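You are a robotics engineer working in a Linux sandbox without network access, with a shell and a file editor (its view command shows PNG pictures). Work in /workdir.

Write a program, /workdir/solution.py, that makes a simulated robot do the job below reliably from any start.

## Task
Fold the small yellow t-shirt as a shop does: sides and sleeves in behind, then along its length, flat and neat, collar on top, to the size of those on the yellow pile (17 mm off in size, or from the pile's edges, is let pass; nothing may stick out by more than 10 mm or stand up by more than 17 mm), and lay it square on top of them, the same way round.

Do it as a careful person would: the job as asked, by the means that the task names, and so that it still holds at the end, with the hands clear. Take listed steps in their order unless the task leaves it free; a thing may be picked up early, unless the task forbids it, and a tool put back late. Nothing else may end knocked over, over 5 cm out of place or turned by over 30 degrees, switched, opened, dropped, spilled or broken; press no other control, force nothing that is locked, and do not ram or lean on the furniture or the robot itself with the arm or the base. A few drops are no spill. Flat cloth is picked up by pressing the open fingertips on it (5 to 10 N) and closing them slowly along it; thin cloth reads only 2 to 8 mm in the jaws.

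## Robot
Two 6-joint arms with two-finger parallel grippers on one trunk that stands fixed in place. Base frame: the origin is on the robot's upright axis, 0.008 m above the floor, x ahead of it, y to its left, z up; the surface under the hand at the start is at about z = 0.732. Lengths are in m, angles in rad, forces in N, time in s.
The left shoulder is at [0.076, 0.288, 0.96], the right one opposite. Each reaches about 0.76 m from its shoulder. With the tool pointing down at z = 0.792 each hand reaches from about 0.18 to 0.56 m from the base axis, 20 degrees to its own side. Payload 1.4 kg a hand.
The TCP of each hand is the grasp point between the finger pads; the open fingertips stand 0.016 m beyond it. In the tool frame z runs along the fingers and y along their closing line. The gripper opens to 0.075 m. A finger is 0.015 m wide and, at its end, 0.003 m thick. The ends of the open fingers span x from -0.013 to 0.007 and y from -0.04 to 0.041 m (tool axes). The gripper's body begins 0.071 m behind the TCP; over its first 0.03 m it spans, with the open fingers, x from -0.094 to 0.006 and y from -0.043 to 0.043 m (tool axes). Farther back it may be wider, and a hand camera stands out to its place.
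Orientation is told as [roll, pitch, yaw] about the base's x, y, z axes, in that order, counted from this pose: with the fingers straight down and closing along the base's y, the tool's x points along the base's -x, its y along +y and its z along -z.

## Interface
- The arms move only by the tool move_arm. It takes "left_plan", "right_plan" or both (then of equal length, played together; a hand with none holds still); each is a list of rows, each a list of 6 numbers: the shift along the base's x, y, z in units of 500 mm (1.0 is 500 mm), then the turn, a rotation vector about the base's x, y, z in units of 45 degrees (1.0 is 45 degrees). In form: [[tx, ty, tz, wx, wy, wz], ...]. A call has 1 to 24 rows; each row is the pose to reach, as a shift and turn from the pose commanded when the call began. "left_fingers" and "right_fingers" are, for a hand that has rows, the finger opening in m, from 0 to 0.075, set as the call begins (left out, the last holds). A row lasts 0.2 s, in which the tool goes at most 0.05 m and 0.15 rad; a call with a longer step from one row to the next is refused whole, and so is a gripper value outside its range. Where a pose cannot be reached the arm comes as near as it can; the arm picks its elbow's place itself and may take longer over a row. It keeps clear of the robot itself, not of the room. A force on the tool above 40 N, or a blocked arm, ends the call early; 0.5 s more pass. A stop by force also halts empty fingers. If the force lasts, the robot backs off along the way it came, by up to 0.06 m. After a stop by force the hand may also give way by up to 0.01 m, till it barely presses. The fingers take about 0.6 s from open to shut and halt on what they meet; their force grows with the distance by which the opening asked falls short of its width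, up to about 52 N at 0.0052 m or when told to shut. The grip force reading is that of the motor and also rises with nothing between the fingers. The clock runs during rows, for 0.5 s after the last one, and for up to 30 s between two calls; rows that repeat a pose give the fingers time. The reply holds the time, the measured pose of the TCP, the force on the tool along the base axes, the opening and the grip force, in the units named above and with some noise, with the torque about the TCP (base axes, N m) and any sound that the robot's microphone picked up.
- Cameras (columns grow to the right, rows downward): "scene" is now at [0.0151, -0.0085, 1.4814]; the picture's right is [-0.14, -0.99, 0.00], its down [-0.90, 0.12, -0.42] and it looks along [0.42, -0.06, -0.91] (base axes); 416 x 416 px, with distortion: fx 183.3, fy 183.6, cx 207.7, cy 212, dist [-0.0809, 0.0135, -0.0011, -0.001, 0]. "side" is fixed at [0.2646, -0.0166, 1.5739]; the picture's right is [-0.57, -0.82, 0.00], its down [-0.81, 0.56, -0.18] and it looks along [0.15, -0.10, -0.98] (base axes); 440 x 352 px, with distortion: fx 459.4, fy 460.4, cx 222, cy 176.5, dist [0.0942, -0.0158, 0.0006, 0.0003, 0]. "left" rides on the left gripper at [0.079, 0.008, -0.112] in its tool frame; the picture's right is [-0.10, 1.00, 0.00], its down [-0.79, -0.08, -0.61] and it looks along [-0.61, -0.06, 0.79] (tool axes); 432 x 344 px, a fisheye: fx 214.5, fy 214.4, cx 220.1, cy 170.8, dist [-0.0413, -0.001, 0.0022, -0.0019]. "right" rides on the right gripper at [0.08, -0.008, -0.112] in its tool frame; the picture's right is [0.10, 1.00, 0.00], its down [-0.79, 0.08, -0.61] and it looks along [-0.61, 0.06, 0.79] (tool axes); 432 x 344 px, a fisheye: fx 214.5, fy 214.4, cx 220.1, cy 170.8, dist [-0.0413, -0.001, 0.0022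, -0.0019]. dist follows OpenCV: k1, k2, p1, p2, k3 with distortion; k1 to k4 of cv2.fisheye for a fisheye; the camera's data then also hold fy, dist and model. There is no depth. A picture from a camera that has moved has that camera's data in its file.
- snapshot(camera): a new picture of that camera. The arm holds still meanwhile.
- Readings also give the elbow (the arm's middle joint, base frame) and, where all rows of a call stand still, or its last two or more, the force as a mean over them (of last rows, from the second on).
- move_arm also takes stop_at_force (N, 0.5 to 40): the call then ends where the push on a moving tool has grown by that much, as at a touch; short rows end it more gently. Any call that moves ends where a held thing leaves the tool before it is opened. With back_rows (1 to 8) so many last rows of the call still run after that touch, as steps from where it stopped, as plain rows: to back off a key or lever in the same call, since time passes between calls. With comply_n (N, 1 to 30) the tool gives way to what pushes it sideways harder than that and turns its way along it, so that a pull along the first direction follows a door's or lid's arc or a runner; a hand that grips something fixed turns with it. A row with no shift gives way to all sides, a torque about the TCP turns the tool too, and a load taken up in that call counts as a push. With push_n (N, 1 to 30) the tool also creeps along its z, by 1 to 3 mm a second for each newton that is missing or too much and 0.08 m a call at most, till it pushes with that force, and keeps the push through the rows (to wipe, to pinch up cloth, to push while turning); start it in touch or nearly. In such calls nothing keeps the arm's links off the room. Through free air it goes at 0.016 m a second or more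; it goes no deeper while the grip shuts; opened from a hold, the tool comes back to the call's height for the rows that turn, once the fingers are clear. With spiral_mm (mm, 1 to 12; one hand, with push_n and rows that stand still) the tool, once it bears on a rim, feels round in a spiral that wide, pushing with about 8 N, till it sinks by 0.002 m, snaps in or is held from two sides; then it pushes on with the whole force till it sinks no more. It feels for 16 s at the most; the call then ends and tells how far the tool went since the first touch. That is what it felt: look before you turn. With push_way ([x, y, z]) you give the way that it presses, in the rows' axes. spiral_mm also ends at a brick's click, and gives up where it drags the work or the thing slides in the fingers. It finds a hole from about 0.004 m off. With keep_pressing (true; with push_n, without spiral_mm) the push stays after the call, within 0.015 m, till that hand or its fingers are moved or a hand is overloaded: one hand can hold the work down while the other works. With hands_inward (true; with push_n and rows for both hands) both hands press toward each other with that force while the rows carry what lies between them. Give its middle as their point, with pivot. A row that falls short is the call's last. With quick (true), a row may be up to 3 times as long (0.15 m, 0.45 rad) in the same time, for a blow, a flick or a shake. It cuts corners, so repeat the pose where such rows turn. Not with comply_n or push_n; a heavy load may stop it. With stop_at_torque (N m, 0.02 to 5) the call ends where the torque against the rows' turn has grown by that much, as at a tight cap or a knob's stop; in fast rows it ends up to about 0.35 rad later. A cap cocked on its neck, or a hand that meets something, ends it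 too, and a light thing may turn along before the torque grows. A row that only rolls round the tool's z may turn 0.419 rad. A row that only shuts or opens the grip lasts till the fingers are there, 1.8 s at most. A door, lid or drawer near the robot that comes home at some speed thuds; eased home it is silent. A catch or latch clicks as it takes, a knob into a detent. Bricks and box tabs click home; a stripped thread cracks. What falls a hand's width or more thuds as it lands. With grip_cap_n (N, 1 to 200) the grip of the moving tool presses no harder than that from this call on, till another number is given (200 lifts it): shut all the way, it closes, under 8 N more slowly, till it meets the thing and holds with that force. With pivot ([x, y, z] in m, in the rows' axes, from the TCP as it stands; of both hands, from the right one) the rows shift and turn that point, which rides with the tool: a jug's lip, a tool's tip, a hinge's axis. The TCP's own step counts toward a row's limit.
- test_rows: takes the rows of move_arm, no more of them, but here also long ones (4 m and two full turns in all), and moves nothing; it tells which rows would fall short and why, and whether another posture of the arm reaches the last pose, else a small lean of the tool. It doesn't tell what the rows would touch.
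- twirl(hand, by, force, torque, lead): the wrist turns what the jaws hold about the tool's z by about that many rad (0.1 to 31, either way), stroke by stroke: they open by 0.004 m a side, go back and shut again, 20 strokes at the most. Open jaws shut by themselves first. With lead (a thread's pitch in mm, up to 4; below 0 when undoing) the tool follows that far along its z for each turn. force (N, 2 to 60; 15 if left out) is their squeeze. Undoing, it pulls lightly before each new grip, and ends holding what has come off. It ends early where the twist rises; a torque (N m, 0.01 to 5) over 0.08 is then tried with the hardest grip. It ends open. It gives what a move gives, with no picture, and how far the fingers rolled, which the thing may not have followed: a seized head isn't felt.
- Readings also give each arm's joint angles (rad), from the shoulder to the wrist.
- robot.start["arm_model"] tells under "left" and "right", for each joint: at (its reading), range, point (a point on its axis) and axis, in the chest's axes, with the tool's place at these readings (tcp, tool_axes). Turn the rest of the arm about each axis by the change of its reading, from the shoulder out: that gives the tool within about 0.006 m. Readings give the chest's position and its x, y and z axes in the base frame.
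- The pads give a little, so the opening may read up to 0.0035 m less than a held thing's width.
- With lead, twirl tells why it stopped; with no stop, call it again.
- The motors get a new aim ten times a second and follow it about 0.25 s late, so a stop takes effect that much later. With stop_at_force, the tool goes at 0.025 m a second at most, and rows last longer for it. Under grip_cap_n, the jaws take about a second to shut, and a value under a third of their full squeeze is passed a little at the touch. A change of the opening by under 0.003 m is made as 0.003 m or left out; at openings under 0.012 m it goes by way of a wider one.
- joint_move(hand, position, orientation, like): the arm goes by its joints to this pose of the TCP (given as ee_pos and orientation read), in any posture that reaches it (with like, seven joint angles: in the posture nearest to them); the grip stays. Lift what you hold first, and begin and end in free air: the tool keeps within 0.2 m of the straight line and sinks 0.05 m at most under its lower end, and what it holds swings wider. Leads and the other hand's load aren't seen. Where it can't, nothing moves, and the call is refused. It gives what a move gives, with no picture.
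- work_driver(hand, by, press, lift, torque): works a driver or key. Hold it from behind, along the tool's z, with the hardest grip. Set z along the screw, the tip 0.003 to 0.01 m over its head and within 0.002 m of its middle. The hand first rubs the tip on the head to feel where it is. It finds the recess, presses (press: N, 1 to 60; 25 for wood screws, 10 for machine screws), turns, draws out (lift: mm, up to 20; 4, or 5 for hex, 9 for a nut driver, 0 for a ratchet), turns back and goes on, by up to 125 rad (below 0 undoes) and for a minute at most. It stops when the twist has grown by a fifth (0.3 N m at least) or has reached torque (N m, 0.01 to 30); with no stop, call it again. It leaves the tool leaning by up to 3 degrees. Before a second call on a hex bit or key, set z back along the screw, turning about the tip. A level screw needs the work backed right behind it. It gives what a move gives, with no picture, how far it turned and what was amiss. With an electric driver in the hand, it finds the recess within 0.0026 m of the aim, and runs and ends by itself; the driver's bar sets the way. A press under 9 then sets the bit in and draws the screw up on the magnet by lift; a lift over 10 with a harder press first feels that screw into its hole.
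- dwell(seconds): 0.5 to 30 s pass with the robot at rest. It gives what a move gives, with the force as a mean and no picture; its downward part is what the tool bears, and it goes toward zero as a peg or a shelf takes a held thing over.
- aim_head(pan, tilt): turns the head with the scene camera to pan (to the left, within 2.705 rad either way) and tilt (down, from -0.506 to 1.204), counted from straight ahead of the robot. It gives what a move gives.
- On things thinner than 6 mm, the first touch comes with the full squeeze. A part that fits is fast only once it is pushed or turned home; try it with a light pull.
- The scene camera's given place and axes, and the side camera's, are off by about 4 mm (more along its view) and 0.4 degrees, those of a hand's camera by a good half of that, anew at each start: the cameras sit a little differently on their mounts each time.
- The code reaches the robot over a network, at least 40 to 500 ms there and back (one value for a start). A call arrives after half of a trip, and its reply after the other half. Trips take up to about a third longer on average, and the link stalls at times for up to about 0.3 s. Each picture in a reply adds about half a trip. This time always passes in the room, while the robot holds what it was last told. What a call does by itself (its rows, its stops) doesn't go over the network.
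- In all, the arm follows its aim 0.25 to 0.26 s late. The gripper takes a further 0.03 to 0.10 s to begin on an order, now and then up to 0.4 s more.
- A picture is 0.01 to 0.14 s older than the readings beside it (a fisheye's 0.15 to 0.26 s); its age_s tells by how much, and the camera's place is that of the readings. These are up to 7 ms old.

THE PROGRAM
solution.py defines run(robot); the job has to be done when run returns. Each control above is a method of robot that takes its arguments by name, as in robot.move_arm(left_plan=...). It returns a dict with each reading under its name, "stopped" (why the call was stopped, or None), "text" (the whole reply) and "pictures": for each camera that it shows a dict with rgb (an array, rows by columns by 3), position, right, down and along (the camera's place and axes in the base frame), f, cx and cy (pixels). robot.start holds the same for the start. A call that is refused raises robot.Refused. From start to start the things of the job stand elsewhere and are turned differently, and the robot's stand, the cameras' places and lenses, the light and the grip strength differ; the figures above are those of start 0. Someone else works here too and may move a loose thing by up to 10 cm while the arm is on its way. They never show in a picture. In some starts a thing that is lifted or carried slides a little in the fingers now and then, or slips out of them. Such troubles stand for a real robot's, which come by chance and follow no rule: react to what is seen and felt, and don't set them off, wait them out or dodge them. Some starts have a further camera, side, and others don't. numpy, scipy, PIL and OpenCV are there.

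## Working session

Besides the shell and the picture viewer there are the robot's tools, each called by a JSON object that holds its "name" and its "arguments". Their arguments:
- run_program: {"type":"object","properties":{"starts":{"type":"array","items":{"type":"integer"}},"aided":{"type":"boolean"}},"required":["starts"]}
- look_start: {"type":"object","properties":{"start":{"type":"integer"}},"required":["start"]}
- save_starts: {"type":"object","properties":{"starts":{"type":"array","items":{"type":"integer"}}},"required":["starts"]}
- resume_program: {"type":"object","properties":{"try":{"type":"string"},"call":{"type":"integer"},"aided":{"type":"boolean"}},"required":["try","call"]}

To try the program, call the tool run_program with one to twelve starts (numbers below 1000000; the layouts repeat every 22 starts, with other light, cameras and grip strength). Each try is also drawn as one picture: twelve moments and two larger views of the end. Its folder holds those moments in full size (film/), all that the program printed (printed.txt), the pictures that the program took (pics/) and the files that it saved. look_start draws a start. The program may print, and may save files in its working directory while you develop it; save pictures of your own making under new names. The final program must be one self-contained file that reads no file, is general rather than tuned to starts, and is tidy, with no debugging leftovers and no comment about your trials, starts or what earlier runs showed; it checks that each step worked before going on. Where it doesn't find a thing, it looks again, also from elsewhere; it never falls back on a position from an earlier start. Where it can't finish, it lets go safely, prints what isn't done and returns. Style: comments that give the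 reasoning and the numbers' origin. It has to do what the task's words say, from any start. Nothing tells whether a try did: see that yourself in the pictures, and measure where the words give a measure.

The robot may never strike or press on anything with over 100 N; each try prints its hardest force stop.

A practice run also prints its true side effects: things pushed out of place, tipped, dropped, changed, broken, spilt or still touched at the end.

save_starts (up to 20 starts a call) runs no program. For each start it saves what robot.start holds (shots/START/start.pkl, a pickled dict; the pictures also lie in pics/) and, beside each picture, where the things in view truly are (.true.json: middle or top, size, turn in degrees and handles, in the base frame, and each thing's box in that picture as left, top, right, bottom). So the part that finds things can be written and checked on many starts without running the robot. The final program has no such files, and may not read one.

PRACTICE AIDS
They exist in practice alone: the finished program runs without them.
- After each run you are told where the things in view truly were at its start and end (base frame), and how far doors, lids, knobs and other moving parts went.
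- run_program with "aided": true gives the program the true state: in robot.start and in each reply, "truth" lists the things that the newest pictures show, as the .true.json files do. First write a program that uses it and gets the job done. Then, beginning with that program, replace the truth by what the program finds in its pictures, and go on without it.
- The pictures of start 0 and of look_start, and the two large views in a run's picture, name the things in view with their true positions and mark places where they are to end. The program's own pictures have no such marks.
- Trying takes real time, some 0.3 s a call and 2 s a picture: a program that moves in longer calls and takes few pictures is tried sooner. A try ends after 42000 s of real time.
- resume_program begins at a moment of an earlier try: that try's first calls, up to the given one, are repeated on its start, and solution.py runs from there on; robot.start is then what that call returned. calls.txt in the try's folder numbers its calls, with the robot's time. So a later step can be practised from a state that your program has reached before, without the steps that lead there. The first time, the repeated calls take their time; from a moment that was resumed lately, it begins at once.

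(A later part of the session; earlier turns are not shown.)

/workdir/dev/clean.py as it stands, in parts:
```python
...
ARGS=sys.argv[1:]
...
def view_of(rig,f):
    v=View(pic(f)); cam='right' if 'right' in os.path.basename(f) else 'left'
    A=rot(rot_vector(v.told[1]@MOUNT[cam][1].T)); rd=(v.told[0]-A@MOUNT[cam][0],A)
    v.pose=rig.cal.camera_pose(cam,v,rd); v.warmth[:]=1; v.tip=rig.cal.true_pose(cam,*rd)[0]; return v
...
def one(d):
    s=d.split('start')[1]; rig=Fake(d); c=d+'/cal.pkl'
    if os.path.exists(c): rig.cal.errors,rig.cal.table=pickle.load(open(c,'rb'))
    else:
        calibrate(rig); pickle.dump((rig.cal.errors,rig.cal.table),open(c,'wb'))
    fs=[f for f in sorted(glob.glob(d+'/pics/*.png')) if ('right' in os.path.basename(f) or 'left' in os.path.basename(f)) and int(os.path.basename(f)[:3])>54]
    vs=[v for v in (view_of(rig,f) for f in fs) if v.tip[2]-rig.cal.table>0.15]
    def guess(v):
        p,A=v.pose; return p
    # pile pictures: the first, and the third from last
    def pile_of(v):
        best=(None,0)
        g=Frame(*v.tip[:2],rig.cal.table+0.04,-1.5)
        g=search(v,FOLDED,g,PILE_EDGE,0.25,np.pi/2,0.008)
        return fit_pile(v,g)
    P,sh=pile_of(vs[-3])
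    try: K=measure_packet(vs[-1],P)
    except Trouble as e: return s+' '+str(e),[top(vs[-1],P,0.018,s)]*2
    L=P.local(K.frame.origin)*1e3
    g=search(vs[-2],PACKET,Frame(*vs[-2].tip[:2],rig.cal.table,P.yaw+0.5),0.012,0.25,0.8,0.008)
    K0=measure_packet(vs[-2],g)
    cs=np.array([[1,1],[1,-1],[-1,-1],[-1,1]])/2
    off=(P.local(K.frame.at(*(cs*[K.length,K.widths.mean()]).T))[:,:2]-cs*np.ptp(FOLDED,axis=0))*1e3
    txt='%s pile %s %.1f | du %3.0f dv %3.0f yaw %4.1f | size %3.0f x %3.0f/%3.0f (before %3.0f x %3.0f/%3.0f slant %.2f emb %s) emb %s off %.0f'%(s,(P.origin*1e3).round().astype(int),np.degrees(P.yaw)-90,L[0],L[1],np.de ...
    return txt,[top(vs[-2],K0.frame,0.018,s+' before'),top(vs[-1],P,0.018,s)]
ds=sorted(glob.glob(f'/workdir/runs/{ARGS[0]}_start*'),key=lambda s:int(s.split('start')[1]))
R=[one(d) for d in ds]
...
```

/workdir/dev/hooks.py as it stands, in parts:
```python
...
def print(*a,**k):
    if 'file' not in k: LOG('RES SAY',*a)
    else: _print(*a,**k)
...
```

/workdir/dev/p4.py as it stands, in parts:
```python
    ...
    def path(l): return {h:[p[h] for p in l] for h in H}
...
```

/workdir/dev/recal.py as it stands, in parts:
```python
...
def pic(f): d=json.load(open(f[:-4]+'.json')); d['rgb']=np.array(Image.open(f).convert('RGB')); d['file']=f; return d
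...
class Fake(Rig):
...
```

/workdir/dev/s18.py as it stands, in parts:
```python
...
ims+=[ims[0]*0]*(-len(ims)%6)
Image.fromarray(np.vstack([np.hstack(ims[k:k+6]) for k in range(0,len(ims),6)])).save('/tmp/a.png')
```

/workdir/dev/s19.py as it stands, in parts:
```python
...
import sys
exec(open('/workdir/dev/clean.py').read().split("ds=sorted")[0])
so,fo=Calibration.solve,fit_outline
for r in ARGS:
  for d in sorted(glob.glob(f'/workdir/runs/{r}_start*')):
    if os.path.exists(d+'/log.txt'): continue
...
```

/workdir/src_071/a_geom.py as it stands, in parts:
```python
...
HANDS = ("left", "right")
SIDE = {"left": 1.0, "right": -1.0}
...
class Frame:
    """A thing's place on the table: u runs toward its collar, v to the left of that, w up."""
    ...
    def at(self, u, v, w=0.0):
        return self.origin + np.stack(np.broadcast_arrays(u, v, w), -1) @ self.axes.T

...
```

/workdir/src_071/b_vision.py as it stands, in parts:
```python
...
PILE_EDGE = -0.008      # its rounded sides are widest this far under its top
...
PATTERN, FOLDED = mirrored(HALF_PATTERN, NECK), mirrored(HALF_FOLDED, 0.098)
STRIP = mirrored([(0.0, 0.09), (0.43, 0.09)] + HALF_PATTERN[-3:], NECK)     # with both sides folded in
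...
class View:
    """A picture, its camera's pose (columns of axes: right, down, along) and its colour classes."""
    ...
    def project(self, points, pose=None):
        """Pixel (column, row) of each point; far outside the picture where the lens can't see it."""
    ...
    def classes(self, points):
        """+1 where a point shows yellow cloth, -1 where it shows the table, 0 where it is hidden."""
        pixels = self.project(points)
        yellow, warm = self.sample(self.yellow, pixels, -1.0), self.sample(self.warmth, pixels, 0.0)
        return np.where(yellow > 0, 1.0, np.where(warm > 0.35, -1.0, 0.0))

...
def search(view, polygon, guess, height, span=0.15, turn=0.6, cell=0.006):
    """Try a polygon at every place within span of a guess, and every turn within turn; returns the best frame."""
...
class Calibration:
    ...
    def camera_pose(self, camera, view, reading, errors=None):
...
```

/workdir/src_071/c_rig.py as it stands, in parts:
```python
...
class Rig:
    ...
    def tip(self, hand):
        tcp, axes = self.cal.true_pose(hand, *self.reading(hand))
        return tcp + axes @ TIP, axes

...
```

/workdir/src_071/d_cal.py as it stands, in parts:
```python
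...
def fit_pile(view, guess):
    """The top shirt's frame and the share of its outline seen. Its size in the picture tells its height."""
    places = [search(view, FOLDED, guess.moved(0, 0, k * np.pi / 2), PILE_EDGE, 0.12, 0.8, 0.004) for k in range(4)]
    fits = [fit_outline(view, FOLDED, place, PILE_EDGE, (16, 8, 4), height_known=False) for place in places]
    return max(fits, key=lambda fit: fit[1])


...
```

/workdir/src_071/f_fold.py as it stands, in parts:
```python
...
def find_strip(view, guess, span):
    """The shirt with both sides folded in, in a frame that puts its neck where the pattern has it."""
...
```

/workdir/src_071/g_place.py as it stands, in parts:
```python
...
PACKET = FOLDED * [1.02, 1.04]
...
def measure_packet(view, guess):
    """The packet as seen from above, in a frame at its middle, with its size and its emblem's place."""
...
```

```bash
cd /workdir && cat src/a_geom.py src/b_vision.py
```

```text
"""Fold the yellow t-shirt as a shop does and lay it square on the yellow pile.

The shirt lies face down with its collar away from the robot. The program
1. calibrates its cameras and arms on the flat shirt, and measures the pile;
2. folds each side in, with its sleeve, by carrying that cuff across the back;
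3. lays the shoulders back onto the hem with both hands, which brings the front and the collar up;
4. turns the folded shirt (the "packet") the pile's way round and draws it up onto the pile;
5. measures the result from above.
Each step is checked in a picture or by the jaws' opening, and is repeated if it failed.
Lengths are in metres and angles in radians.
"""
import cv2
import numpy as np
from scipy.ndimage import map_coordinates
from scipy.optimize import minimize
from scipy.spatial.transform import Rotation


class Trouble(Exception):
    """A step failed in a way that the program cannot put right."""


# ---------------------------------------------------------------------------
# Geometry and the arms' kinematics
# ---------------------------------------------------------------------------

HANDS = ("left", "right")
SIDE = {"left": 1.0, "right": -1.0}
OTHER = {"left": "right", "right": "left"}
UP = np.array([0.0, 0.0, 1.0])
DOWN = np.diag([-1.0, 1.0, -1.0])       # the tool's axes at orientation [0, 0, 0]
TIP = np.array([0.001, 0.0, 0.016])     # between the fingers' pointed ends, in tool axes

# Lengths and ranges are those of arm_model, written for the six moving joints:
# swing, shoulder, elbow, wrist pitch, wrist yaw, roll.
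UPPER_ARM, FOREARM, WRIST = 0.264, np.array([0.245, 0.0, 0.06]), 0.074
HAND = np.array([0.1663, 0.0, -0.044])
FLANGE = np.array([[0.0, 0.0, 1.0], [0.0, 1.0, 0.0], [-1.0, 0.0, 0.0]])
JOINT_LOW = np.array([-2.5, -1.536, 0.035, -1.536, -1.536, -2.059])
JOINT_HIGH = np.array([2.5, 2.059, 3.054, 1.536, 1.536, 2.059])


def rot_x(a):
    c, s = np.cos(a), np.sin(a)
    return np.array([[1, 0, 0], [0, c, -s], [0, s, c]])


def rot_y(a):
    c, s = np.cos(a), np.sin(a)
    return np.array([[c, 0, s], [0, 1, 0], [-s, 0, c]])


def rot_z(a):
    c, s = np.cos(a), np.sin(a)
    return np.array([[c, -s, 0], [s, c, 0], [0, 0, 1]])


def rot(vector):
    return cv2.Rodrigues(np.asarray(vector, float))[0]


def rot_vector(matrix):
    return Rotation.from_matrix(matrix).as_rotvec()


def unit(v):
    return v / np.linalg.norm(v, axis=-1, keepdims=True).clip(1e-12)


def wrap(angle):
    return (angle + np.pi) % (2 * np.pi) - np.pi


def box_distance(points, half):
    """Distance from a box of these half sizes round the origin; below 0 inside it."""
    beyond = abs(points) - half
    return np.linalg.norm(beyond.clip(0), axis=-1) + beyond.max(-1).clip(max=0)


def best_fit(misfit, x, outlier=np.inf, rounds=5):
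    """Gauss-Newton least squares in which misfits beyond outlier count for little."""
    x = np.array(x, float)
    for _ in range(rounds):
        r = misfit(x)
        slope = np.stack([(misfit(x + step) - r) / 1e-6 for step in 1e-6 * np.eye(len(x))], 1)
        weight = 1 / np.sqrt(1 + (r / outlier) ** 2)
        x = x - np.linalg.lstsq(slope * weight[:, None], r * weight, rcond=1e-6)[0]
    return x, misfit(x)


def shoulder(hand):
    return np.array([0.06, 0.3 * SIDE[hand], 0.96])


def bearing(hand, point):
    x, y, _ = point - shoulder(hand)
    return np.arctan2(y, x)


def distance(hand, point):
    return np.linalg.norm((point - shoulder(hand))[:2])


def by_nearness(point):
    return HANDS if point[1] > 0 else HANDS[::-1]


def forward(hand, q):
    """The arm's joints (shoulder, elbow, wrist pitch, wrist centre), TCP and tool axes."""
    swing = rot_z(q[0])
    upper = swing @ rot_y(q[1])
    fore = upper @ rot_y(q[2] - np.pi / 2)
    wrist = fore @ rot_y(q[3])
    flange = wrist @ rot_z(q[4]) @ rot_x(q[5])
    joints = shoulder(hand) + np.cumsum(
        [0.02 * swing[:, 0], UPPER_ARM * upper[:, 2], fore @ FOREARM, WRIST * wrist[:, 0]], axis=0)
    return joints, joints[3] + flange @ HAND, flange @ FLANGE


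def inverse(hand, tcp, axes):
    """Joint angles for a TCP pose, and the margins (rad) to the arm's limits; below 0: out of reach."""
    flange = axes @ FLANGE.T
    centre = tcp - flange @ HAND - shoulder(hand)
    swing = np.arctan2(centre[1], centre[0])
    m = rot_z(-swing) @ flange
    pitch = np.arctan2(-m[2, 0], m[0, 0])
    out = np.hypot(centre[0], centre[1]) - 0.02 - WRIST * np.cos(pitch)
    up = centre[2] + WRIST * np.sin(pitch)
    fore, span = np.hypot(FOREARM[0], FOREARM[2]), np.hypot(out, up)
    bend = np.arccos(np.clip((span**2 - UPPER_ARM**2 - fore**2) / (2 * UPPER_ARM * fore), -1, 1))
    lift = np.arctan2(out, up) - np.arctan2(fore * np.sin(bend), UPPER_ARM + fore * np.cos(bend))
    elbow = bend + np.arctan2(FOREARM[2], FOREARM[0])
    q = np.array([swing, lift, elbow, pitch - lift - elbow + np.pi / 2,
                  np.arcsin(np.clip(m[1, 0], -1, 1)), np.arctan2(-m[1, 2], m[1, 1])])
    # A centimetre short of the stretched arm counts like 0.1 rad short of a stop.
    return q, np.concatenate([q - JOINT_LOW, JOINT_HIGH - q, [10 * (UPPER_ARM + fore - span)]])


class Frame:
    """A thing's place on the table: u runs toward its collar, v to the left of that, w up."""

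    def __init__(self, x, y, z, yaw):
        self.origin, self.yaw, self.axes = np.array([x, y, z], float), yaw, rot_z(yaw)

    def at(self, u, v, w=0.0):
        return self.origin + np.stack(np.broadcast_arrays(u, v, w), -1) @ self.axes.T

    def local(self, points):
        return (points - self.origin) @ self.axes

    def moved(self, u, v, turn=0.0, w=0.0):
        return Frame(*self.at(u, v, w), self.yaw + turn)


# ---------------------------------------------------------------------------
# Pictures
# ---------------------------------------------------------------------------

# The flat shirt's pattern (u from the hem, v from the middle; measured in a picture
# from above): hem corner, armpit, the cuff's two ends, shoulder seam, collar.
HALF_PATTERN = [(-0.002, 0.167), (0.259, 0.168), (0.247, 0.204), (0.338, 0.262), (0.352, 0.246),
                (0.393, 0.176), (0.406, 0.149), (0.437, 0.071), (0.451, 0.054), (0.438, 0.031)]
NECK = 0.4345           # u of the neck opening's middle
CLOTH_EDGE = 0.003      # height of the flat shirt's visible edge over the table
# The same for a shirt of the pile, from its middle: fold, side, shoulder, collar.
HALF_FOLDED = [(-0.108, 0.056), (-0.1, 0.083), (-0.061, 0.089), (0.082, 0.0905), (0.09, 0.085),
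               (0.096, 0.064), (0.11, 0.049), (0.1, 0.029)]
PILE_EDGE = -0.008      # its rounded sides are widest this far under its top


def mirrored(half, neck):
    return np.array(half + [(neck, 0.0)] + [(u, -v) for u, v in half[::-1]])


PATTERN, FOLDED = mirrored(HALF_PATTERN, NECK), mirrored(HALF_FOLDED, 0.098)
STRIP = mirrored([(0.0, 0.09), (0.43, 0.09)] + HALF_PATTERN[-3:], NECK)     # with both sides folded in


def outline_points(polygon, step=0.008):
    """Points along a clockwise polygon, and its outward normals there."""
    points, normals = [], []
    for a, b in zip(polygon, np.roll(polygon, -1, 0)):
        count = max(1, int(np.linalg.norm(b - a) / step))
        along = unit(b - a)
        points += [a + (b - a) * (k + 0.5) / count for k in range(count)]
        normals += [(-along[1], along[0])] * count
    return np.array(points), np.array(normals)


class View:
    """A picture, its camera's pose (columns of axes: right, down, along) and its colour classes."""

    def __init__(self, picture):
        self.lens = picture
        self.rgb = np.asarray(picture["rgb"], np.float32)
        self.told = (np.array(picture["position"], float),
                     np.array([picture[k] for k in ("right", "down", "along")], float).T)
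        self.pose = self.told
        # Logarithms make the measures blind to brightness; the offset calms dark, grainy pixels.
        red, green, blue = np.moveaxis(np.log(cv2.GaussianBlur(self.rgb, (0, 0), 0.6) + 12), -1, 0)
        self.warmth = red - blue                # cloth about 0.88, wood 0.55, the grey robot and room 0.1
        tint = 2 * green - red - blue           # cloth about 0.63, wood about 0.15
        cloth = self.warmth[(self.warmth > 0.35) & (tint > 0.4)]
        if len(cloth) > 300:                    # the cloth's known colour tells the camera's cast
            self.warmth -= np.median(cloth) - 0.88
        # The black arms can take on a warm cast, but have under half the table's brightness.
        self.warmth[red < np.median(red[self.warmth > 0.35]) - 0.5] = 0.0
        warm = tint[self.warmth > 0.35]
        cloth, wood = warm[warm > 0.4], warm[warm <= 0.4]
        level = (np.median(cloth) + np.median(wood)) / 2 if min(len(cloth), len(wood)) > 300 else 0.4
        self.yellow = tint - level              # above 0 on yellow cloth

    def project(self, points, pose=None):
        """Pixel (column, row) of each point; far outside the picture where the lens can't see it."""
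        position, axes = pose or self.pose
        x, y, z = np.moveaxis((points - position) @ axes, -1, 0)
        k = self.lens["dist"]
        radius = np.hypot(x, y).clip(1e-9)
        angle = np.arctan2(radius, z)
        if self.lens["model"] == "fisheye":
            t = angle**2
            scale = angle * (1 + t * (k[0] + t * (k[1] + t * (k[2] + t * k[3])))) / radius
            col, row, seen = x * scale, y * scale, angle < 1.35
        else:
            a, b = x / z.clip(0.02), y / z.clip(0.02)
            t = a * a + b * b
            scale = 1 + t * (k[0] + t * (k[1] + t * k[4]))
            col = a * scale + 2 * k[2] * a * b + k[3] * (t + 2 * a * a)
            row = b * scale + k[2] * (t + 2 * b * b) + 2 * k[3] * a * b
            seen = angle < 1.08
        pixels = np.stack([self.lens["f"] * col + self.lens["cx"], self.lens["fy"] * row + self.lens["cy"]], -1)
        return np.where(seen[..., None], pixels, -1e3)

    @staticmethod
    def sample(image, pixels, outside=np.nan):
        return map_coordinates(image, [pixels[..., 1], pixels[..., 0]], order=1, cval=outside)

    def classes(self, points):
        """+1 where a point shows yellow cloth, -1 where it shows the table, 0 where it is hidden."""
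        pixels = self.project(points)
        yellow, warm = self.sample(self.yellow, pixels, -1.0), self.sample(self.warmth, pixels, 0.0)
        return np.where(yellow > 0, 1.0, np.where(warm > 0.35, -1.0, 0.0))

    def edges(self, points, normals, reach):
        """Look across a predicted outline, reach pixels each way, for where cloth gives way to table.

        Returns the points that have such an edge, the edge's pixels and its normals in the picture.
        """
        pixels = self.project(points)
        along = self.project(points + 0.001 * np.cross(UP, normals)) - pixels
        across = unit(along[:, ::-1] * [-1, 1])
        across *= np.sign(np.sum((self.project(points + 0.001 * normals) - pixels) * across, 1))[:, None]
        steps = np.arange(-reach, reach + 0.1, 0.5)
        line = self.sample(self.yellow, pixels[:, None] + steps[:, None] * across[:, None])
        cost = np.where((line[:, :-1] > 0) & (line[:, 1:] <= 0), abs(steps[:-1]), np.inf)
        found = pixels + (steps[cost.argmin(1)] + 0.25)[:, None] * across
        good = np.isfinite(cost.min(1)) & (self.sample(self.warmth, found + 3 * across, 0.0) > 0.35)
        good &= (self.sample(self.yellow, found + 3 * across) < 0) & (self.sample(self.yellow, found - 3 * across) > 0)
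        points, found, across = points[good], found[good], across[good]
        # Blur mixes colours linearly, so the share of cloth colour summed across the edge
        # places it to a fraction of a pixel however sharp the camera is.
        steps = np.linspace(-2.5, 2.5, 11)
        line = self.sample(self.rgb @ np.float32([-1, 2, -1]), found[:, None] + steps[:, None] * across[:, None], 0.0)
        share = ((line - line[:, -1:]) / (line[:, :1] - line[:, -1:]).clip(1.0)).clip(-0.2, 1.2)
        return points, found + (0.5 * share.sum(1) - 2.75)[:, None] * across, across

    def trace(self, frame, a, b, height, reach=0.035):
        """The cloth's edge (u, v) within reach of the line from a to b, with the table to that line's left."""
        share = np.linspace(0, 1, 2 + int(np.linalg.norm(np.subtract(b, a)) / 0.005))[:, None]
        points = frame.at(*(a + share * np.subtract(b, a)).T, height)
        normal = unit(np.cross(UP, points[-1] - points[0]))
        pixels = np.median(np.linalg.norm(self.project(points + reach * normal) - self.project(points), axis=1))
        points, found, across = self.edges(points, np.tile(normal, (len(points), 1)), np.clip(round(pixels), 3, 60))
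        for _ in range(2):
            pixels = self.project(points)
            per_metre = np.sum((self.project(points + 0.001 * normal) - pixels) * across, 1) / 0.001
            points = points + (np.sum((found - pixels) * across, 1) / per_metre)[:, None] * normal
        return frame.local(points)[:, :2]


def on_table(frame, polygon, height):
    """A polygon's outline points and normals, laid out in a frame."""
    points, normals = outline_points(polygon)
    return frame.at(*points.T, height), frame.at(*normals.T) - frame.origin


def fit_outline(view, polygon, frame, height, reaches=(8, 4, 3), height_known=True):
    """Shift and turn a frame until the polygon lies on the cloth's edges. Also the share that does."""
    total = len(outline_points(polygon)[0])
    for reach in reaches:
        points, found, across = view.edges(*on_table(frame, polygon, height), reach)
        if len(points) < 0.2 * total:
            return frame, 0.0
        local = frame.local(points)

        def misfit(x):
            return np.sum((view.project(frame.moved(*x).at(*local.T)) - found) * across, 1)

        x, rest = best_fit(misfit, np.zeros(3 if height_known else 4), outlier=reach / 4)
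        frame = frame.moved(*x)
    return frame, np.sum(abs(rest) < reach / 3) / total


def search(view, polygon, guess, height, span=0.15, turn=0.6, cell=0.006):
    """Try a polygon at every place within span of a guess, and every turn within turn; returns the best frame."""
    middle = np.array([(polygon[:, 0].min() + polygon[:, 0].max()) / 2, 0.0])
    half = 5 + int(np.linalg.norm(polygon - middle, axis=1).max() / cell)
    grid = cell * np.arange(-half - int(span / cell), half + int(span / cell) + 1)
    around = Frame(*guess.at(*middle), 0.0)
    seen = view.classes(around.at(grid[:, None], grid, height)).astype(np.float32)
    best = (-np.inf,)
    for yaw in guess.yaw + 0.06 * np.arange(-int(turn / 0.06), int(turn / 0.06) + 1):
        corners = (polygon - middle) @ rot_z(yaw)[:2, :2].T / cell + half
        inside = cv2.fillPoly(np.zeros((2 * half + 1,) * 2, np.float32), [np.int32(corners[:, ::-1].round())], 1.0)
        # Cloth inside the polygon and table in a rim round it both count for it.
        score = cv2.matchTemplate(seen, 2 * inside - cv2.dilate(inside, np.ones((9, 9))), cv2.TM_CCORR)
        i, j = np.unravel_index(score.argmax(), score.shape)
        best = max(best, (score[i, j], grid[i + half], grid[j + half], wrap(yaw)))
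    return around.moved(*best[1:]).moved(-middle[0], 0.0)


def fit_line(along, across):
    """Slope and offset of a straight edge, little swayed by a bulge or a rounded corner."""
    return best_fit(lambda x: np.polyval(x, along) - across, [0.0, np.median(across)], outlier=0.003)[0]


class Piece:
    """The shirt with its sides folded in, as traced in one picture.

    frame lies on its middle line. sides (by hand), near and far hold the (u, v) of its edges in that frame.
    """

    def __init__(self, view, frame, near, far, height):
        for _ in range(2):
            ends = [(near + 0.015, 0.09), (far - 0.035, 0.09)]
            self.sides = {"left": view.trace(frame, *ends, height),
                          "right": view.trace(frame, *np.multiply(ends, [1, -1])[::-1], height)}
            if min(map(len, self.sides.values())) < 8:
                raise Trouble("the shirt's folded sides can't be made out")
            left, right = (fit_line(*self.sides[hand].T) for hand in HANDS)
            slope, offset = (left + right) / 2
            self.frame, frame = frame, frame.moved(0.0, offset, np.arctan(slope))
        self.view, self.widths = view, np.polyval(left - right, [ends[0][0], ends[1][0]])
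        self.near = view.trace(self.frame, (near, -0.07), (near, 0.07), height)
        self.far = view.trace(self.frame, (far - 0.012, 0.08), (far - 0.012, -0.08), height)


def disturbed(before, after, table):
    """Whether cloth has come or gone between two pictures, over more than a blurred edge's width."""
    grid = Frame(0, 0, table, 0).at(np.arange(0.15, 0.85, 0.003)[:, None], np.arange(-0.8, 0.6, 0.003), 0.01)
    same = before.classes(grid) * after.classes(grid)
    changed = np.uint8(same < 0) & cv2.erode(np.uint8(same != 0), np.ones((9, 9)))    # not at an arm's outline
    return cv2.morphologyEx(changed, cv2.MORPH_OPEN, np.ones((4, 4))).sum() > 120


# ---------------------------------------------------------------------------
# Calibration
# ---------------------------------------------------------------------------

class Calibration:
    """Turns readings into true poses.

    The hands lie up to 2 cm and 6 degrees from where they are read, too much for pinching an edge.
    The flat shirt is a target of known shape that all cameras see, so one fit over a dozen pictures
    ties the head camera, both arms and the table together.
    """

    # Expected size of each error (m, rad). The camera mounts' are from the robot's description.
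    HEAD_SPREAD = [0.004, 0.004, 0.006] + [0.007] * 3
    ARM_SPREAD = ([0.0025] * 3 + [0.005] * 3                    # the hand camera's mount
                  + [0.02, 0.005, 0.005, 0.01, 0.02]            # the arm's mount: shift and tilt
                  + [0.01, 0.03, 0.02, 0.07, 0.04, 0.05]        # the joints' zeros
                  + [0.02])                                     # the wrist's sag under the hand

    def __init__(self):
        self.table = 0.738      # "about 0.732", give or take a centimetre: only a first guess
        self.errors = {"scene": np.zeros(6), "left": np.zeros(18), "right": np.zeros(18)}
        self.fingertips = []

    def true_pose(self, hand, tcp, axes, errors=None):
        """Where the TCP and tool axes are when they read so."""
        e = self.errors[hand] if errors is None else errors
        q = inverse(hand, tcp, axes)[0]
        _, model_tcp, model_axes = forward(hand, q)
        sag = e[17] * np.sin(q[4]) * np.cos(q[1] + q[2] + q[3])
        _, true_tcp, true_axes = forward(hand, q + e[11:17] + [0, 0, 0, 0, sag, 0])
        tilt = rot([e[9], e[10], 0.0])
        true_tcp = shoulder(hand) + e[6:9] + tilt @ (true_tcp - shoulder(hand))
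        return tcp + true_tcp - model_tcp, tilt @ true_axes @ model_axes.T @ axes

    def command(self, hand, tip, axes):
        """The TCP pose to command so that the fingertips truly come to this pose."""
        goal = tip - axes @ TIP
        tcp, ask = goal, axes
        for _ in range(3):
            true_tcp, true_axes = self.true_pose(hand, tcp, ask)
            tcp, ask = tcp + goal - true_tcp, ask @ true_axes.T @ axes
        return tcp, rot(rot_vector(ask))

    def camera_pose(self, camera, view, reading, errors=None):
        e = self.errors[camera] if errors is None else errors
        position, axes = view.told
        if camera in HANDS:
            true_tcp, true_axes = self.true_pose(camera, *reading, e)
            turn = true_axes @ reading[1].T
            position, axes = true_tcp + turn @ (position - reading[0]), turn @ axes
        return position + axes @ e[:3], axes @ rot(e[3:6])

    def note_fingertips(self, hand, view, reading):
        """Find the open fingers' dark ends in their camera's picture: they tell how it sits on the hand."""
        # The points of the two ends that stand highest in the picture, in tool axes.
        ends = reading[0] + np.array([[0.008, -0.0385, 0.0127], [0.008, 0.0385, 0.0127]]) @ reading[1].T
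        found = []
        for col, row in view.project(ends, view.told).astype(int) - 16:
            patch = cv2.resize(view.rgb[row:row + 33, col:col + 33, 0], None, fx=4, fy=4, interpolation=cv2.INTER_CUBIC)
            dark = patch < (np.median(patch) + np.percentile(patch, 3)) / 2
            _, labels, stats, _ = cv2.connectedComponentsWithStats(np.uint8(dark))
            rows, cols = np.nonzero(labels == 1 + stats[1:, cv2.CC_STAT_AREA].argmax())
            if rows.min() == 0 or dark.mean() > 0.35:       # something else that is dark lies behind it
                return
            found.append([col + cols[rows < rows.min() + 6].mean() / 4 - 0.375, row + rows.min() / 4 - 0.5])
        self.fingertips.append((hand, view, ends, np.array(found)))

    @staticmethod
    def match(view, shirt):
        """Move one camera freely until the pattern lies on the shirt; returns the edges found, or None."""
        points, normals = on_table(shirt, PATTERN, CLOTH_EDGE)
        position, axes = view.pose
        rim = np.stack([points - 0.012 * normals, points + 0.012 * normals])
        best = (-np.inf,)
        for a in np.arange(-0.2, 0.21, 0.025):
            for b in np.arange(-0.2, 0.21, 0.025):
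                view.pose = position, axes @ rot([a, b, 0.0])
                inner, outer = view.classes(rim)
                best = max(best, (inner.sum() - outer.sum() - 50 * np.hypot(a, b), a, b))

        def pose(x):
            return position + x[:3], axes @ rot(x[3:])

        x = np.array([0, 0, 0, best[1], best[2], 0.0])
        for reach in (16, 12, 8, 5, 3):
            view.pose = pose(x)
            seen, found, across = view.edges(points, normals, reach)
            if len(seen) < 50:
                return None

            def misfit(x):
                return np.append(np.sum((view.project(seen, pose(x)) - found) * across, 1), x[:3] / 0.02)

            x, rest = best_fit(misfit, x, outlier=reach / 4)
        close = abs(rest[:-3]) < 1.5
        return (shirt.local(seen[close]), found[close], across[close]) if close.mean() > 0.75 else None

    def solve(self, shots, shirt):
        """Fit all errors and the shirt's place to shots of (camera, view, reading, edges)."""
        parts = {"scene": slice(4, 10), "left": slice(10, 28), "right": slice(28, 46)}
        spread = np.array(self.HEAD_SPREAD + 2 * self.ARM_SPREAD)

        def misfit(x):
            frame, rows = Frame(*x[:4]), []
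            for camera, view, reading, (local, found, across) in shots:
                pose = self.camera_pose(camera, view, reading, x[parts[camera]])
                # The head is stiff; a hand's pictures also carry the play in its joints.
                weight = 2.0 if camera == "scene" else 0.4
                rows.append(weight * np.sum((view.project(frame.at(*local.T), pose) - found) * across, 1))
            for hand, view, ends, found in self.fingertips:
                e, (position, axes) = x[parts[hand]], view.told
                rows.append((view.project(ends, (position + axes @ e[:3], axes @ rot(e[3:6]))) - found).ravel())
            return np.concatenate(rows + [x[4:] / spread])

        start = np.concatenate([shirt.origin, [shirt.yaw]] + [self.errors[c] for c in parts])
        x, rest = best_fit(misfit, start, rounds=3)
        self.errors = {camera: x[part] for camera, part in parts.items()}
        self.table = x[2]
        return Frame(*x[:4]), np.sqrt(np.mean(rest**2))
```

```bash
cd /workdir && cat > dev/s21.py <<'E'
"""s21.py RUN...: the strip just before the length fold, against the final width"""
import sys
src=open('/workdir/dev/clean.py').read().split("ds=sorted")[0]; exec(src)
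def NOTE(*a): pass
def scene(rig,f):
    w=View(pic(f)); w.pose=rig.cal.camera_pose('scene',w,None); return w
def rect(v,F,label,h=0.008):
    q=0.0016; g=0.47-np.arange(310)*q; hh=0.12-np.arange(150)*q
    uv=v.project(F.at(g[:,None],hh,h)).astype(np.float32); a=cv2.remap(v.lens['rgb'],uv[...,0],uv[...,1],2).astype(np.float32); a*=190/np.percentile(a[...,0],80)
    y=a.mean(2); a=(a+2*(cv2.GaussianBlur(y,(0,0),1)-cv2.GaussianBlur(y,(0,0),6))[...,None]).clip(0,255).astype(np.uint8)
    for s in (-1,1): a[::4,int((0.12-s*0.0905)/q)]=(0,0,255)
    cv2.putText(a,label,(3,12),0,0.4,(255,0,255)); return a
def one(d):
    rig=Fake(d); rig.cal.errors,rig.cal.table=pickle.load(open(d+'/cal.pkl','rb'))
    fs=[f for f in sorted(glob.glob(d+'/pics/*.png')) if ('right' in os.path.basename(f) or 'left' in os.path.basename(f)) and int(os.path.basename(f)[:3])>54]
    vs=[v for v in (view_of(rig,f) for f in fs) if v.tip[2]-rig.cal.table>0.15]
    v=vs[-3]; P,sh=fit_pile(v,search(v,FOLDED,Frame(*v.tip[:2],rig.cal.table+0.04,-1.5),PILE_EDGE,0.25,np.pi/2,0.008))
    K=measure_packet(vs[-1],P)
    K0=measure_packet(vs[-2],search(vs[-2],PACKET,Frame(*vs[-2].tip[:2],rig.cal.table,P.yaw+0.5),0.012,0.25,0.8,0.008))
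    strips=[]
    for f in sorted(glob.glob(d+'/pics/*scene.png')):
        if not 80<int(os.path.basename(f)[:3])<175: continue
        w=scene(rig,f); g=search(w,STRIP,Frame(0.2,0,rig.cal.table,0),0.008,0.25,0.7,0.008)
        pts=g.at(*np.meshgrid(np.arange(0.01,0.42,0.01),np.arange(-0.07,0.071,0.01)),0.008); rim=g.at(*np.meshgrid(np.arange(0.1,0.42,0.01),[-0.125,0.125]),0.008)
        if (w.classes(pts)>0).mean()>0.93 and (w.classes(rim)<0).mean()>0.97:
            try: strips.append((f,find_strip(w,g,0.03)))
            except Trouble: pass
    out=[]
    for f,s in (strips[0],strips[-1]):
        out.append([SIDE[h]*1e3*np.interp([0.02,0.12,0.22,0.32,0.40],*s.sides[h][::int(SIDE[h])].T) for h in HANDS])
    s=strips[0][1]
    return d.split('/')[-1],np.array(out),K0.widths*1e3,K.widths*1e3,rect(s.view,s.frame,'%s %.0f'%(d.split('start')[1],K.widths[1]*1e3)),s.widths*1e3,strips[0][0]
ds=[d for r in ARGS for d in sorted(glob.glob(f'/workdir/runs/{r}_start*'))]
R=[]
for d in ds:
    try: R.append(one(d))
    except Exception as e: print(d,repr(e))
R.sort(key=lambda r:r[3][1])
np.set_printoptions(precision=0,suppress=True,linewidth=200)
for n,o,k0,k,_,sw,f in R: print(n.ljust(16),'L%2d'%(int(n.split('start')[1])%22),'strip',o[0].sum(0).round(),o[1].sum(0).round(),sw.round(),'packet',k0.round(),'end',k.round(),f[-13:-10])
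ims=[r[4] for r in R]; ims+=[ims[0]*0]*(-len(ims)%12)
Image.fromarray(np.vstack([np.hstack(ims[k:k+12]) for k in range(0,len(ims),12)])).save('/tmp/a.png')
pickle.dump([r[:4]+r[5:] for r in R],open('/tmp/s21.pkl','wb'))
E
time python3 dev/s21.py 069 070 071
```

```text
070_start676125  L21 strip [159. 164. 165. 168. 171.] [160. 162. 165. 168. 172.] [159. 171.] packet [167. 180.] end [170. 178.] 109
070_start946617  L 1 strip [171. 168. 166. 169. 169.] [171. 169. 167. 170. 168.] [169. 168.] packet [161. 180.] end [168. 178.] 110
071_start349713  L 1 strip [171. 168. 166. 168. 170.] [171. 168. 167. 168. 170.] [169. 168.] packet [166. 185.] end [168. 181.] 110
071_start532490  L 2 strip [169. 167. 168. 169. 171.] [170. 168. 168. 176. 178.] [168. 169.] packet [167. 180.] end [175. 184.] 106
070_start112828  L12 strip [174. 170. 168. 171. 171.] [171. 172. 170. 183. 189.] [172. 169.] packet [174. 190.] end [178. 184.] 111
069_start479249  L 1 strip [173. 169. 168. 169. 168.] [171. 169. 168. 170. 168.] [170. 168.] packet [169. 185.] end [165. 184.] 111
069_start299686  L 2 strip [173. 168. 167. 168. 170.] [174. 170. 168. 176. 184.] [169. 167.] packet [172. 185.] end [169. 184.] 107
070_start698888  L14 strip [163. 167. 166. 164. 169.] [166. 164. 165. 166. 170.] [165. 167.] packet [170. 176.] end [166. 184.] 107
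069_start517054  L10 strip [155. 160. 167. 169. 174.] [159. 161. 166. 170. 176.] [155. 174.] packet [165. 182.] end [167. 184.] 109
069_start400738  L 8 strip [168. 167. 166. 172. 175.] [167. 170. 168. 184. 185.] [166. 172.] packet [171. 181.] end [170. 185.] 099
069_start597461  L 7 strip [166. 167. 165. 169. 171.] [165. 165. 167. 177. 176.] [166. 170.] packet [168. 180.] end [170. 185.] 110
069_start439186  L 0 strip [170. 171. 168. 172. 175.] [175. 168. 168. 181. 184.] [169. 171.] packet [172. 183.] end [171. 185.] 111
070_start946038  L16 strip [162. 165. 167. 169. 173.] [162. 165. 166. 169. 173.] [162. 172.] packet [171. 181.] end [169. 186.] 096
069_start638091  L 3 strip [169. 167. 167. 169. 171.] [169. 168. 169. 179. 184.] [167. 169.] packet [170. 185.] end [170. 186.] 108
071_start285851  L 5 strip [170. 168. 168. 170. 174.] [169. 168. 170. 182. 187.] [167. 172.] packet [169. 196.] end [169. 187.] 098
070_start559664  L 6 strip [171. 170. 169. 173. 168.] [177. 171. 159. 171. 167.] [171. 170.] packet [173. 188.] end [166. 187.] 114
069_start212392  L 4 strip [171. 169. 166. 168. 170.] [169. 168. 169. 175. 181.] [168. 168.] packet [170. 192.] end [168. 188.] 096
069_start864829  L 9 strip [168. 167. 167. 172. 174.] [168. 169. 167. 171. 175.] [167. 172.] packet [172. 186.] end [172. 188.] 093
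071_start565376  L20 strip [172. 168. 166. 168. 167.] [171. 167. 166. 177. 177.] [170. 166.] packet [170. 185.] end [171. 189.] 093
071_start422428  L 6 strip [172. 169. 168. 173. 168.] [180. 173. 160. 173. 168.] [170. 170.] packet [172. 191.] end [169. 189.] 112
071_start858241  L21 strip [163. 167. 167. 171. 174.] [164. 166. 166. 170. 173.] [165. 171.] packet [171. 183.] end [173. 189.] 107
070_start362825  L 1 strip [169. 167. 167. 170. 172.] [169. 166. 167. 169. 170.] [165. 170.] packet [167. 186.] end [166. 190.] 110
069_start448256  L 6 strip [172. 167. 166. 169. 168.] [176. 168. 158. 169. 171.] [169. 168.] packet [172. 186.] end [169. 190.] 115
070_start320801  L19 strip [169. 168. 169. 174. 174.] [170. 169. 171. 176. 175.] [167. 173.] packet [171. 190.] end [171. 191.] 096
071_start187289  L 3 strip [168. 167. 168. 172. 173.] [167. 167. 170. 180. 185.] [166. 171.] packet [167. 190.] end [168. 191.] 109
071_start138086  L14 strip [168. 167. 166. 168. 170.] [169. 166. 167. 177. 180.] [167. 168.] packet [171. 185.] end [167. 192.] 109
069_start955751  L 5 strip [167. 167. 167. 171. 173.] [166. 168. 170. 181. 189.] [166. 171.] packet [173. 181.] end [178. 193.] 098
071_start67248   L16 strip [165. 169. 167. 170. 174.] [168. 169. 169. 182. 190.] [165. 173.] packet [176. 189.] end [173. 193.] 098
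071_start743658  L14 strip [168. 166. 167. 171. 174.] [169. 167. 169. 172. 174.] [166. 171.] packet [174. 188.] end [169. 194.] 108
070_start30264   L14 strip [165. 166. 167. 170. 174.] [165. 166. 169. 183. 185.] [164. 172.] packet [173. 186.] end [167. 194.] 107
070_start181681  L 5 strip [166. 167. 166. 169. 172.] [168. 166. 168. 180. 184.] [165. 171.] packet [169. 185.] end [169. 195.] 097
071_start863660  L 6 strip [170. 170. 168. 171. 168.] [173. 169. 156. 170. 170.] [169. 169.] packet [169. 193.] end [166. 195.] 118
069_start872971  L11 strip [171. 168. 168. 171. 172.] [174. 171. 170. 180. 186.] [168. 171.] packet [171. 192.] end [175. 197.] 095
070_start505368  L 6 strip [171. 169. 168. 174. 171.] [169. 167. 168. 174. 170.] [169. 171.] packet [174. 195.] end [170. 201.] 114
071_start776767  L13 strip [167. 168. 170. 179. 183.] [168. 167. 170. 178. 183.] [164. 182.] packet [173. 204.] end [173. 204.] 108
real	0m32.709s
user	0m31.951s
sys	0m0.424s
```

View /tmp/a.png

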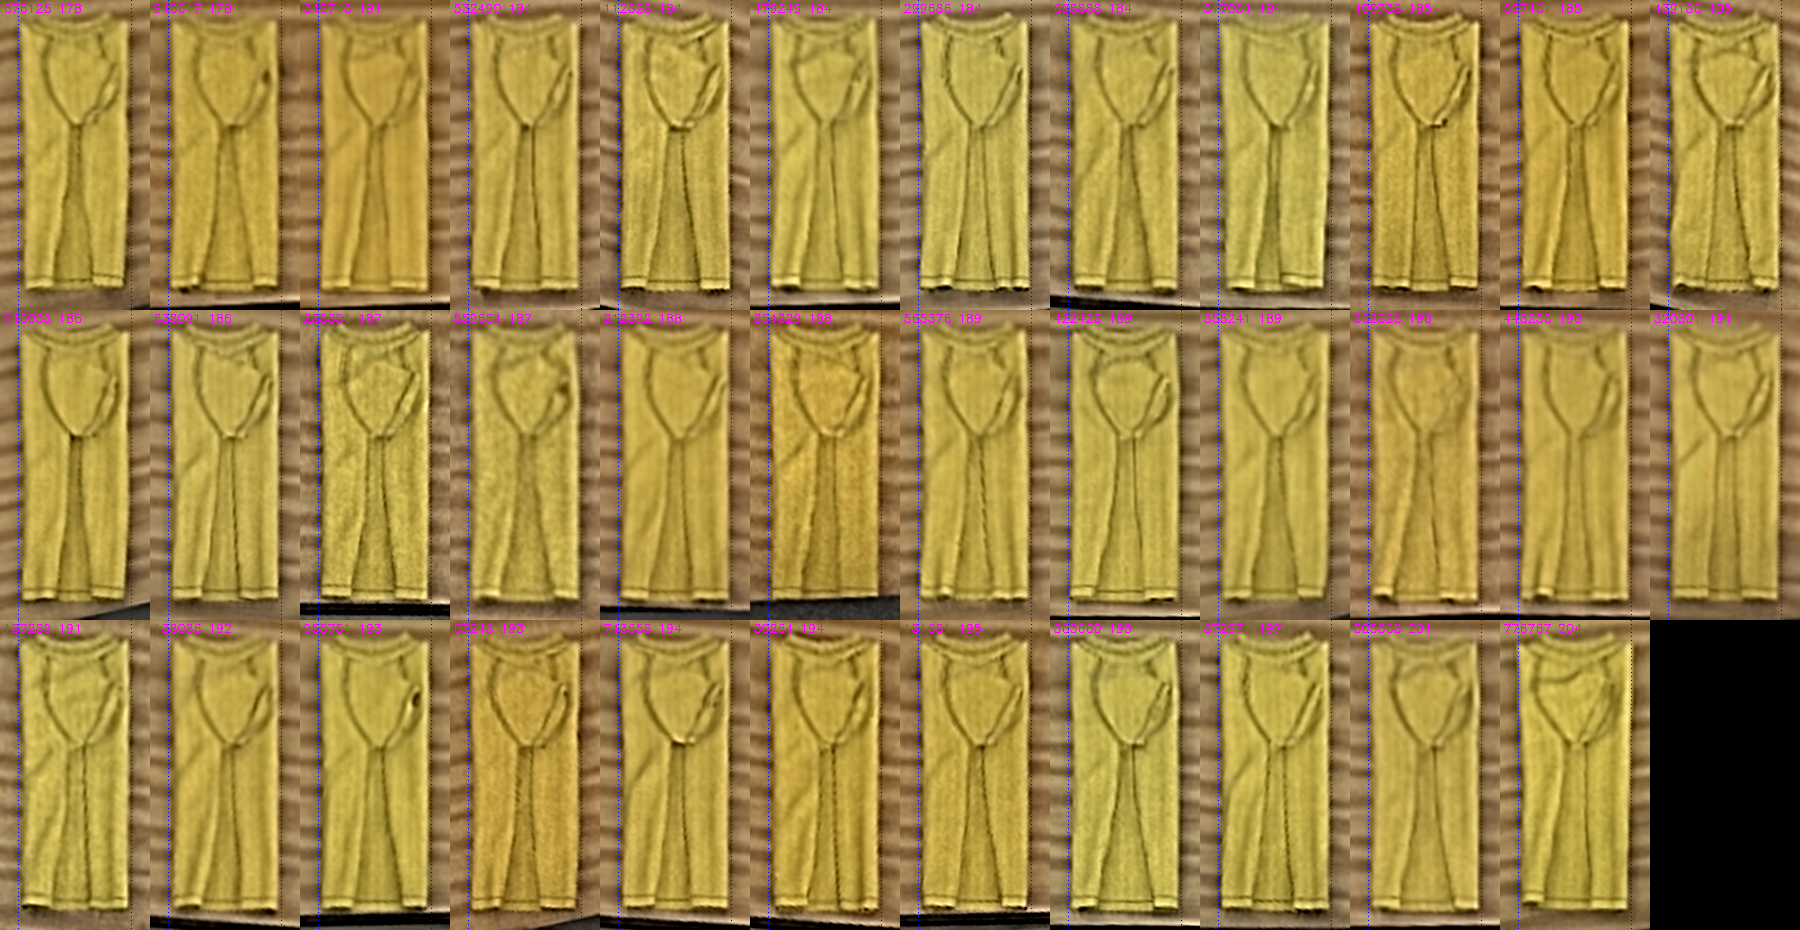

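{"name": "save_starts", "arguments": {"starts": [776767,505368,750763,892597]}}

```text
shots/776767: start.pkl, pics/000_scene.true.json, pics/000_right.true.json, pics/000_left.true.json, pics/000_side.true.json
shots/505368: start.pkl, pics/000_scene.true.json, pics/000_right.true.json, pics/000_left.true.json, pics/000_side.true.json
shots/750763: start.pkl, pics/000_scene.true.json, pics/000_right.true.json, pics/000_left.true.json, pics/000_side.true.json
shots/892597: start.pkl, pics/000_scene.true.json, pics/000_right.true.json, pics/000_left.true.json, pics/000_side.true.json
```

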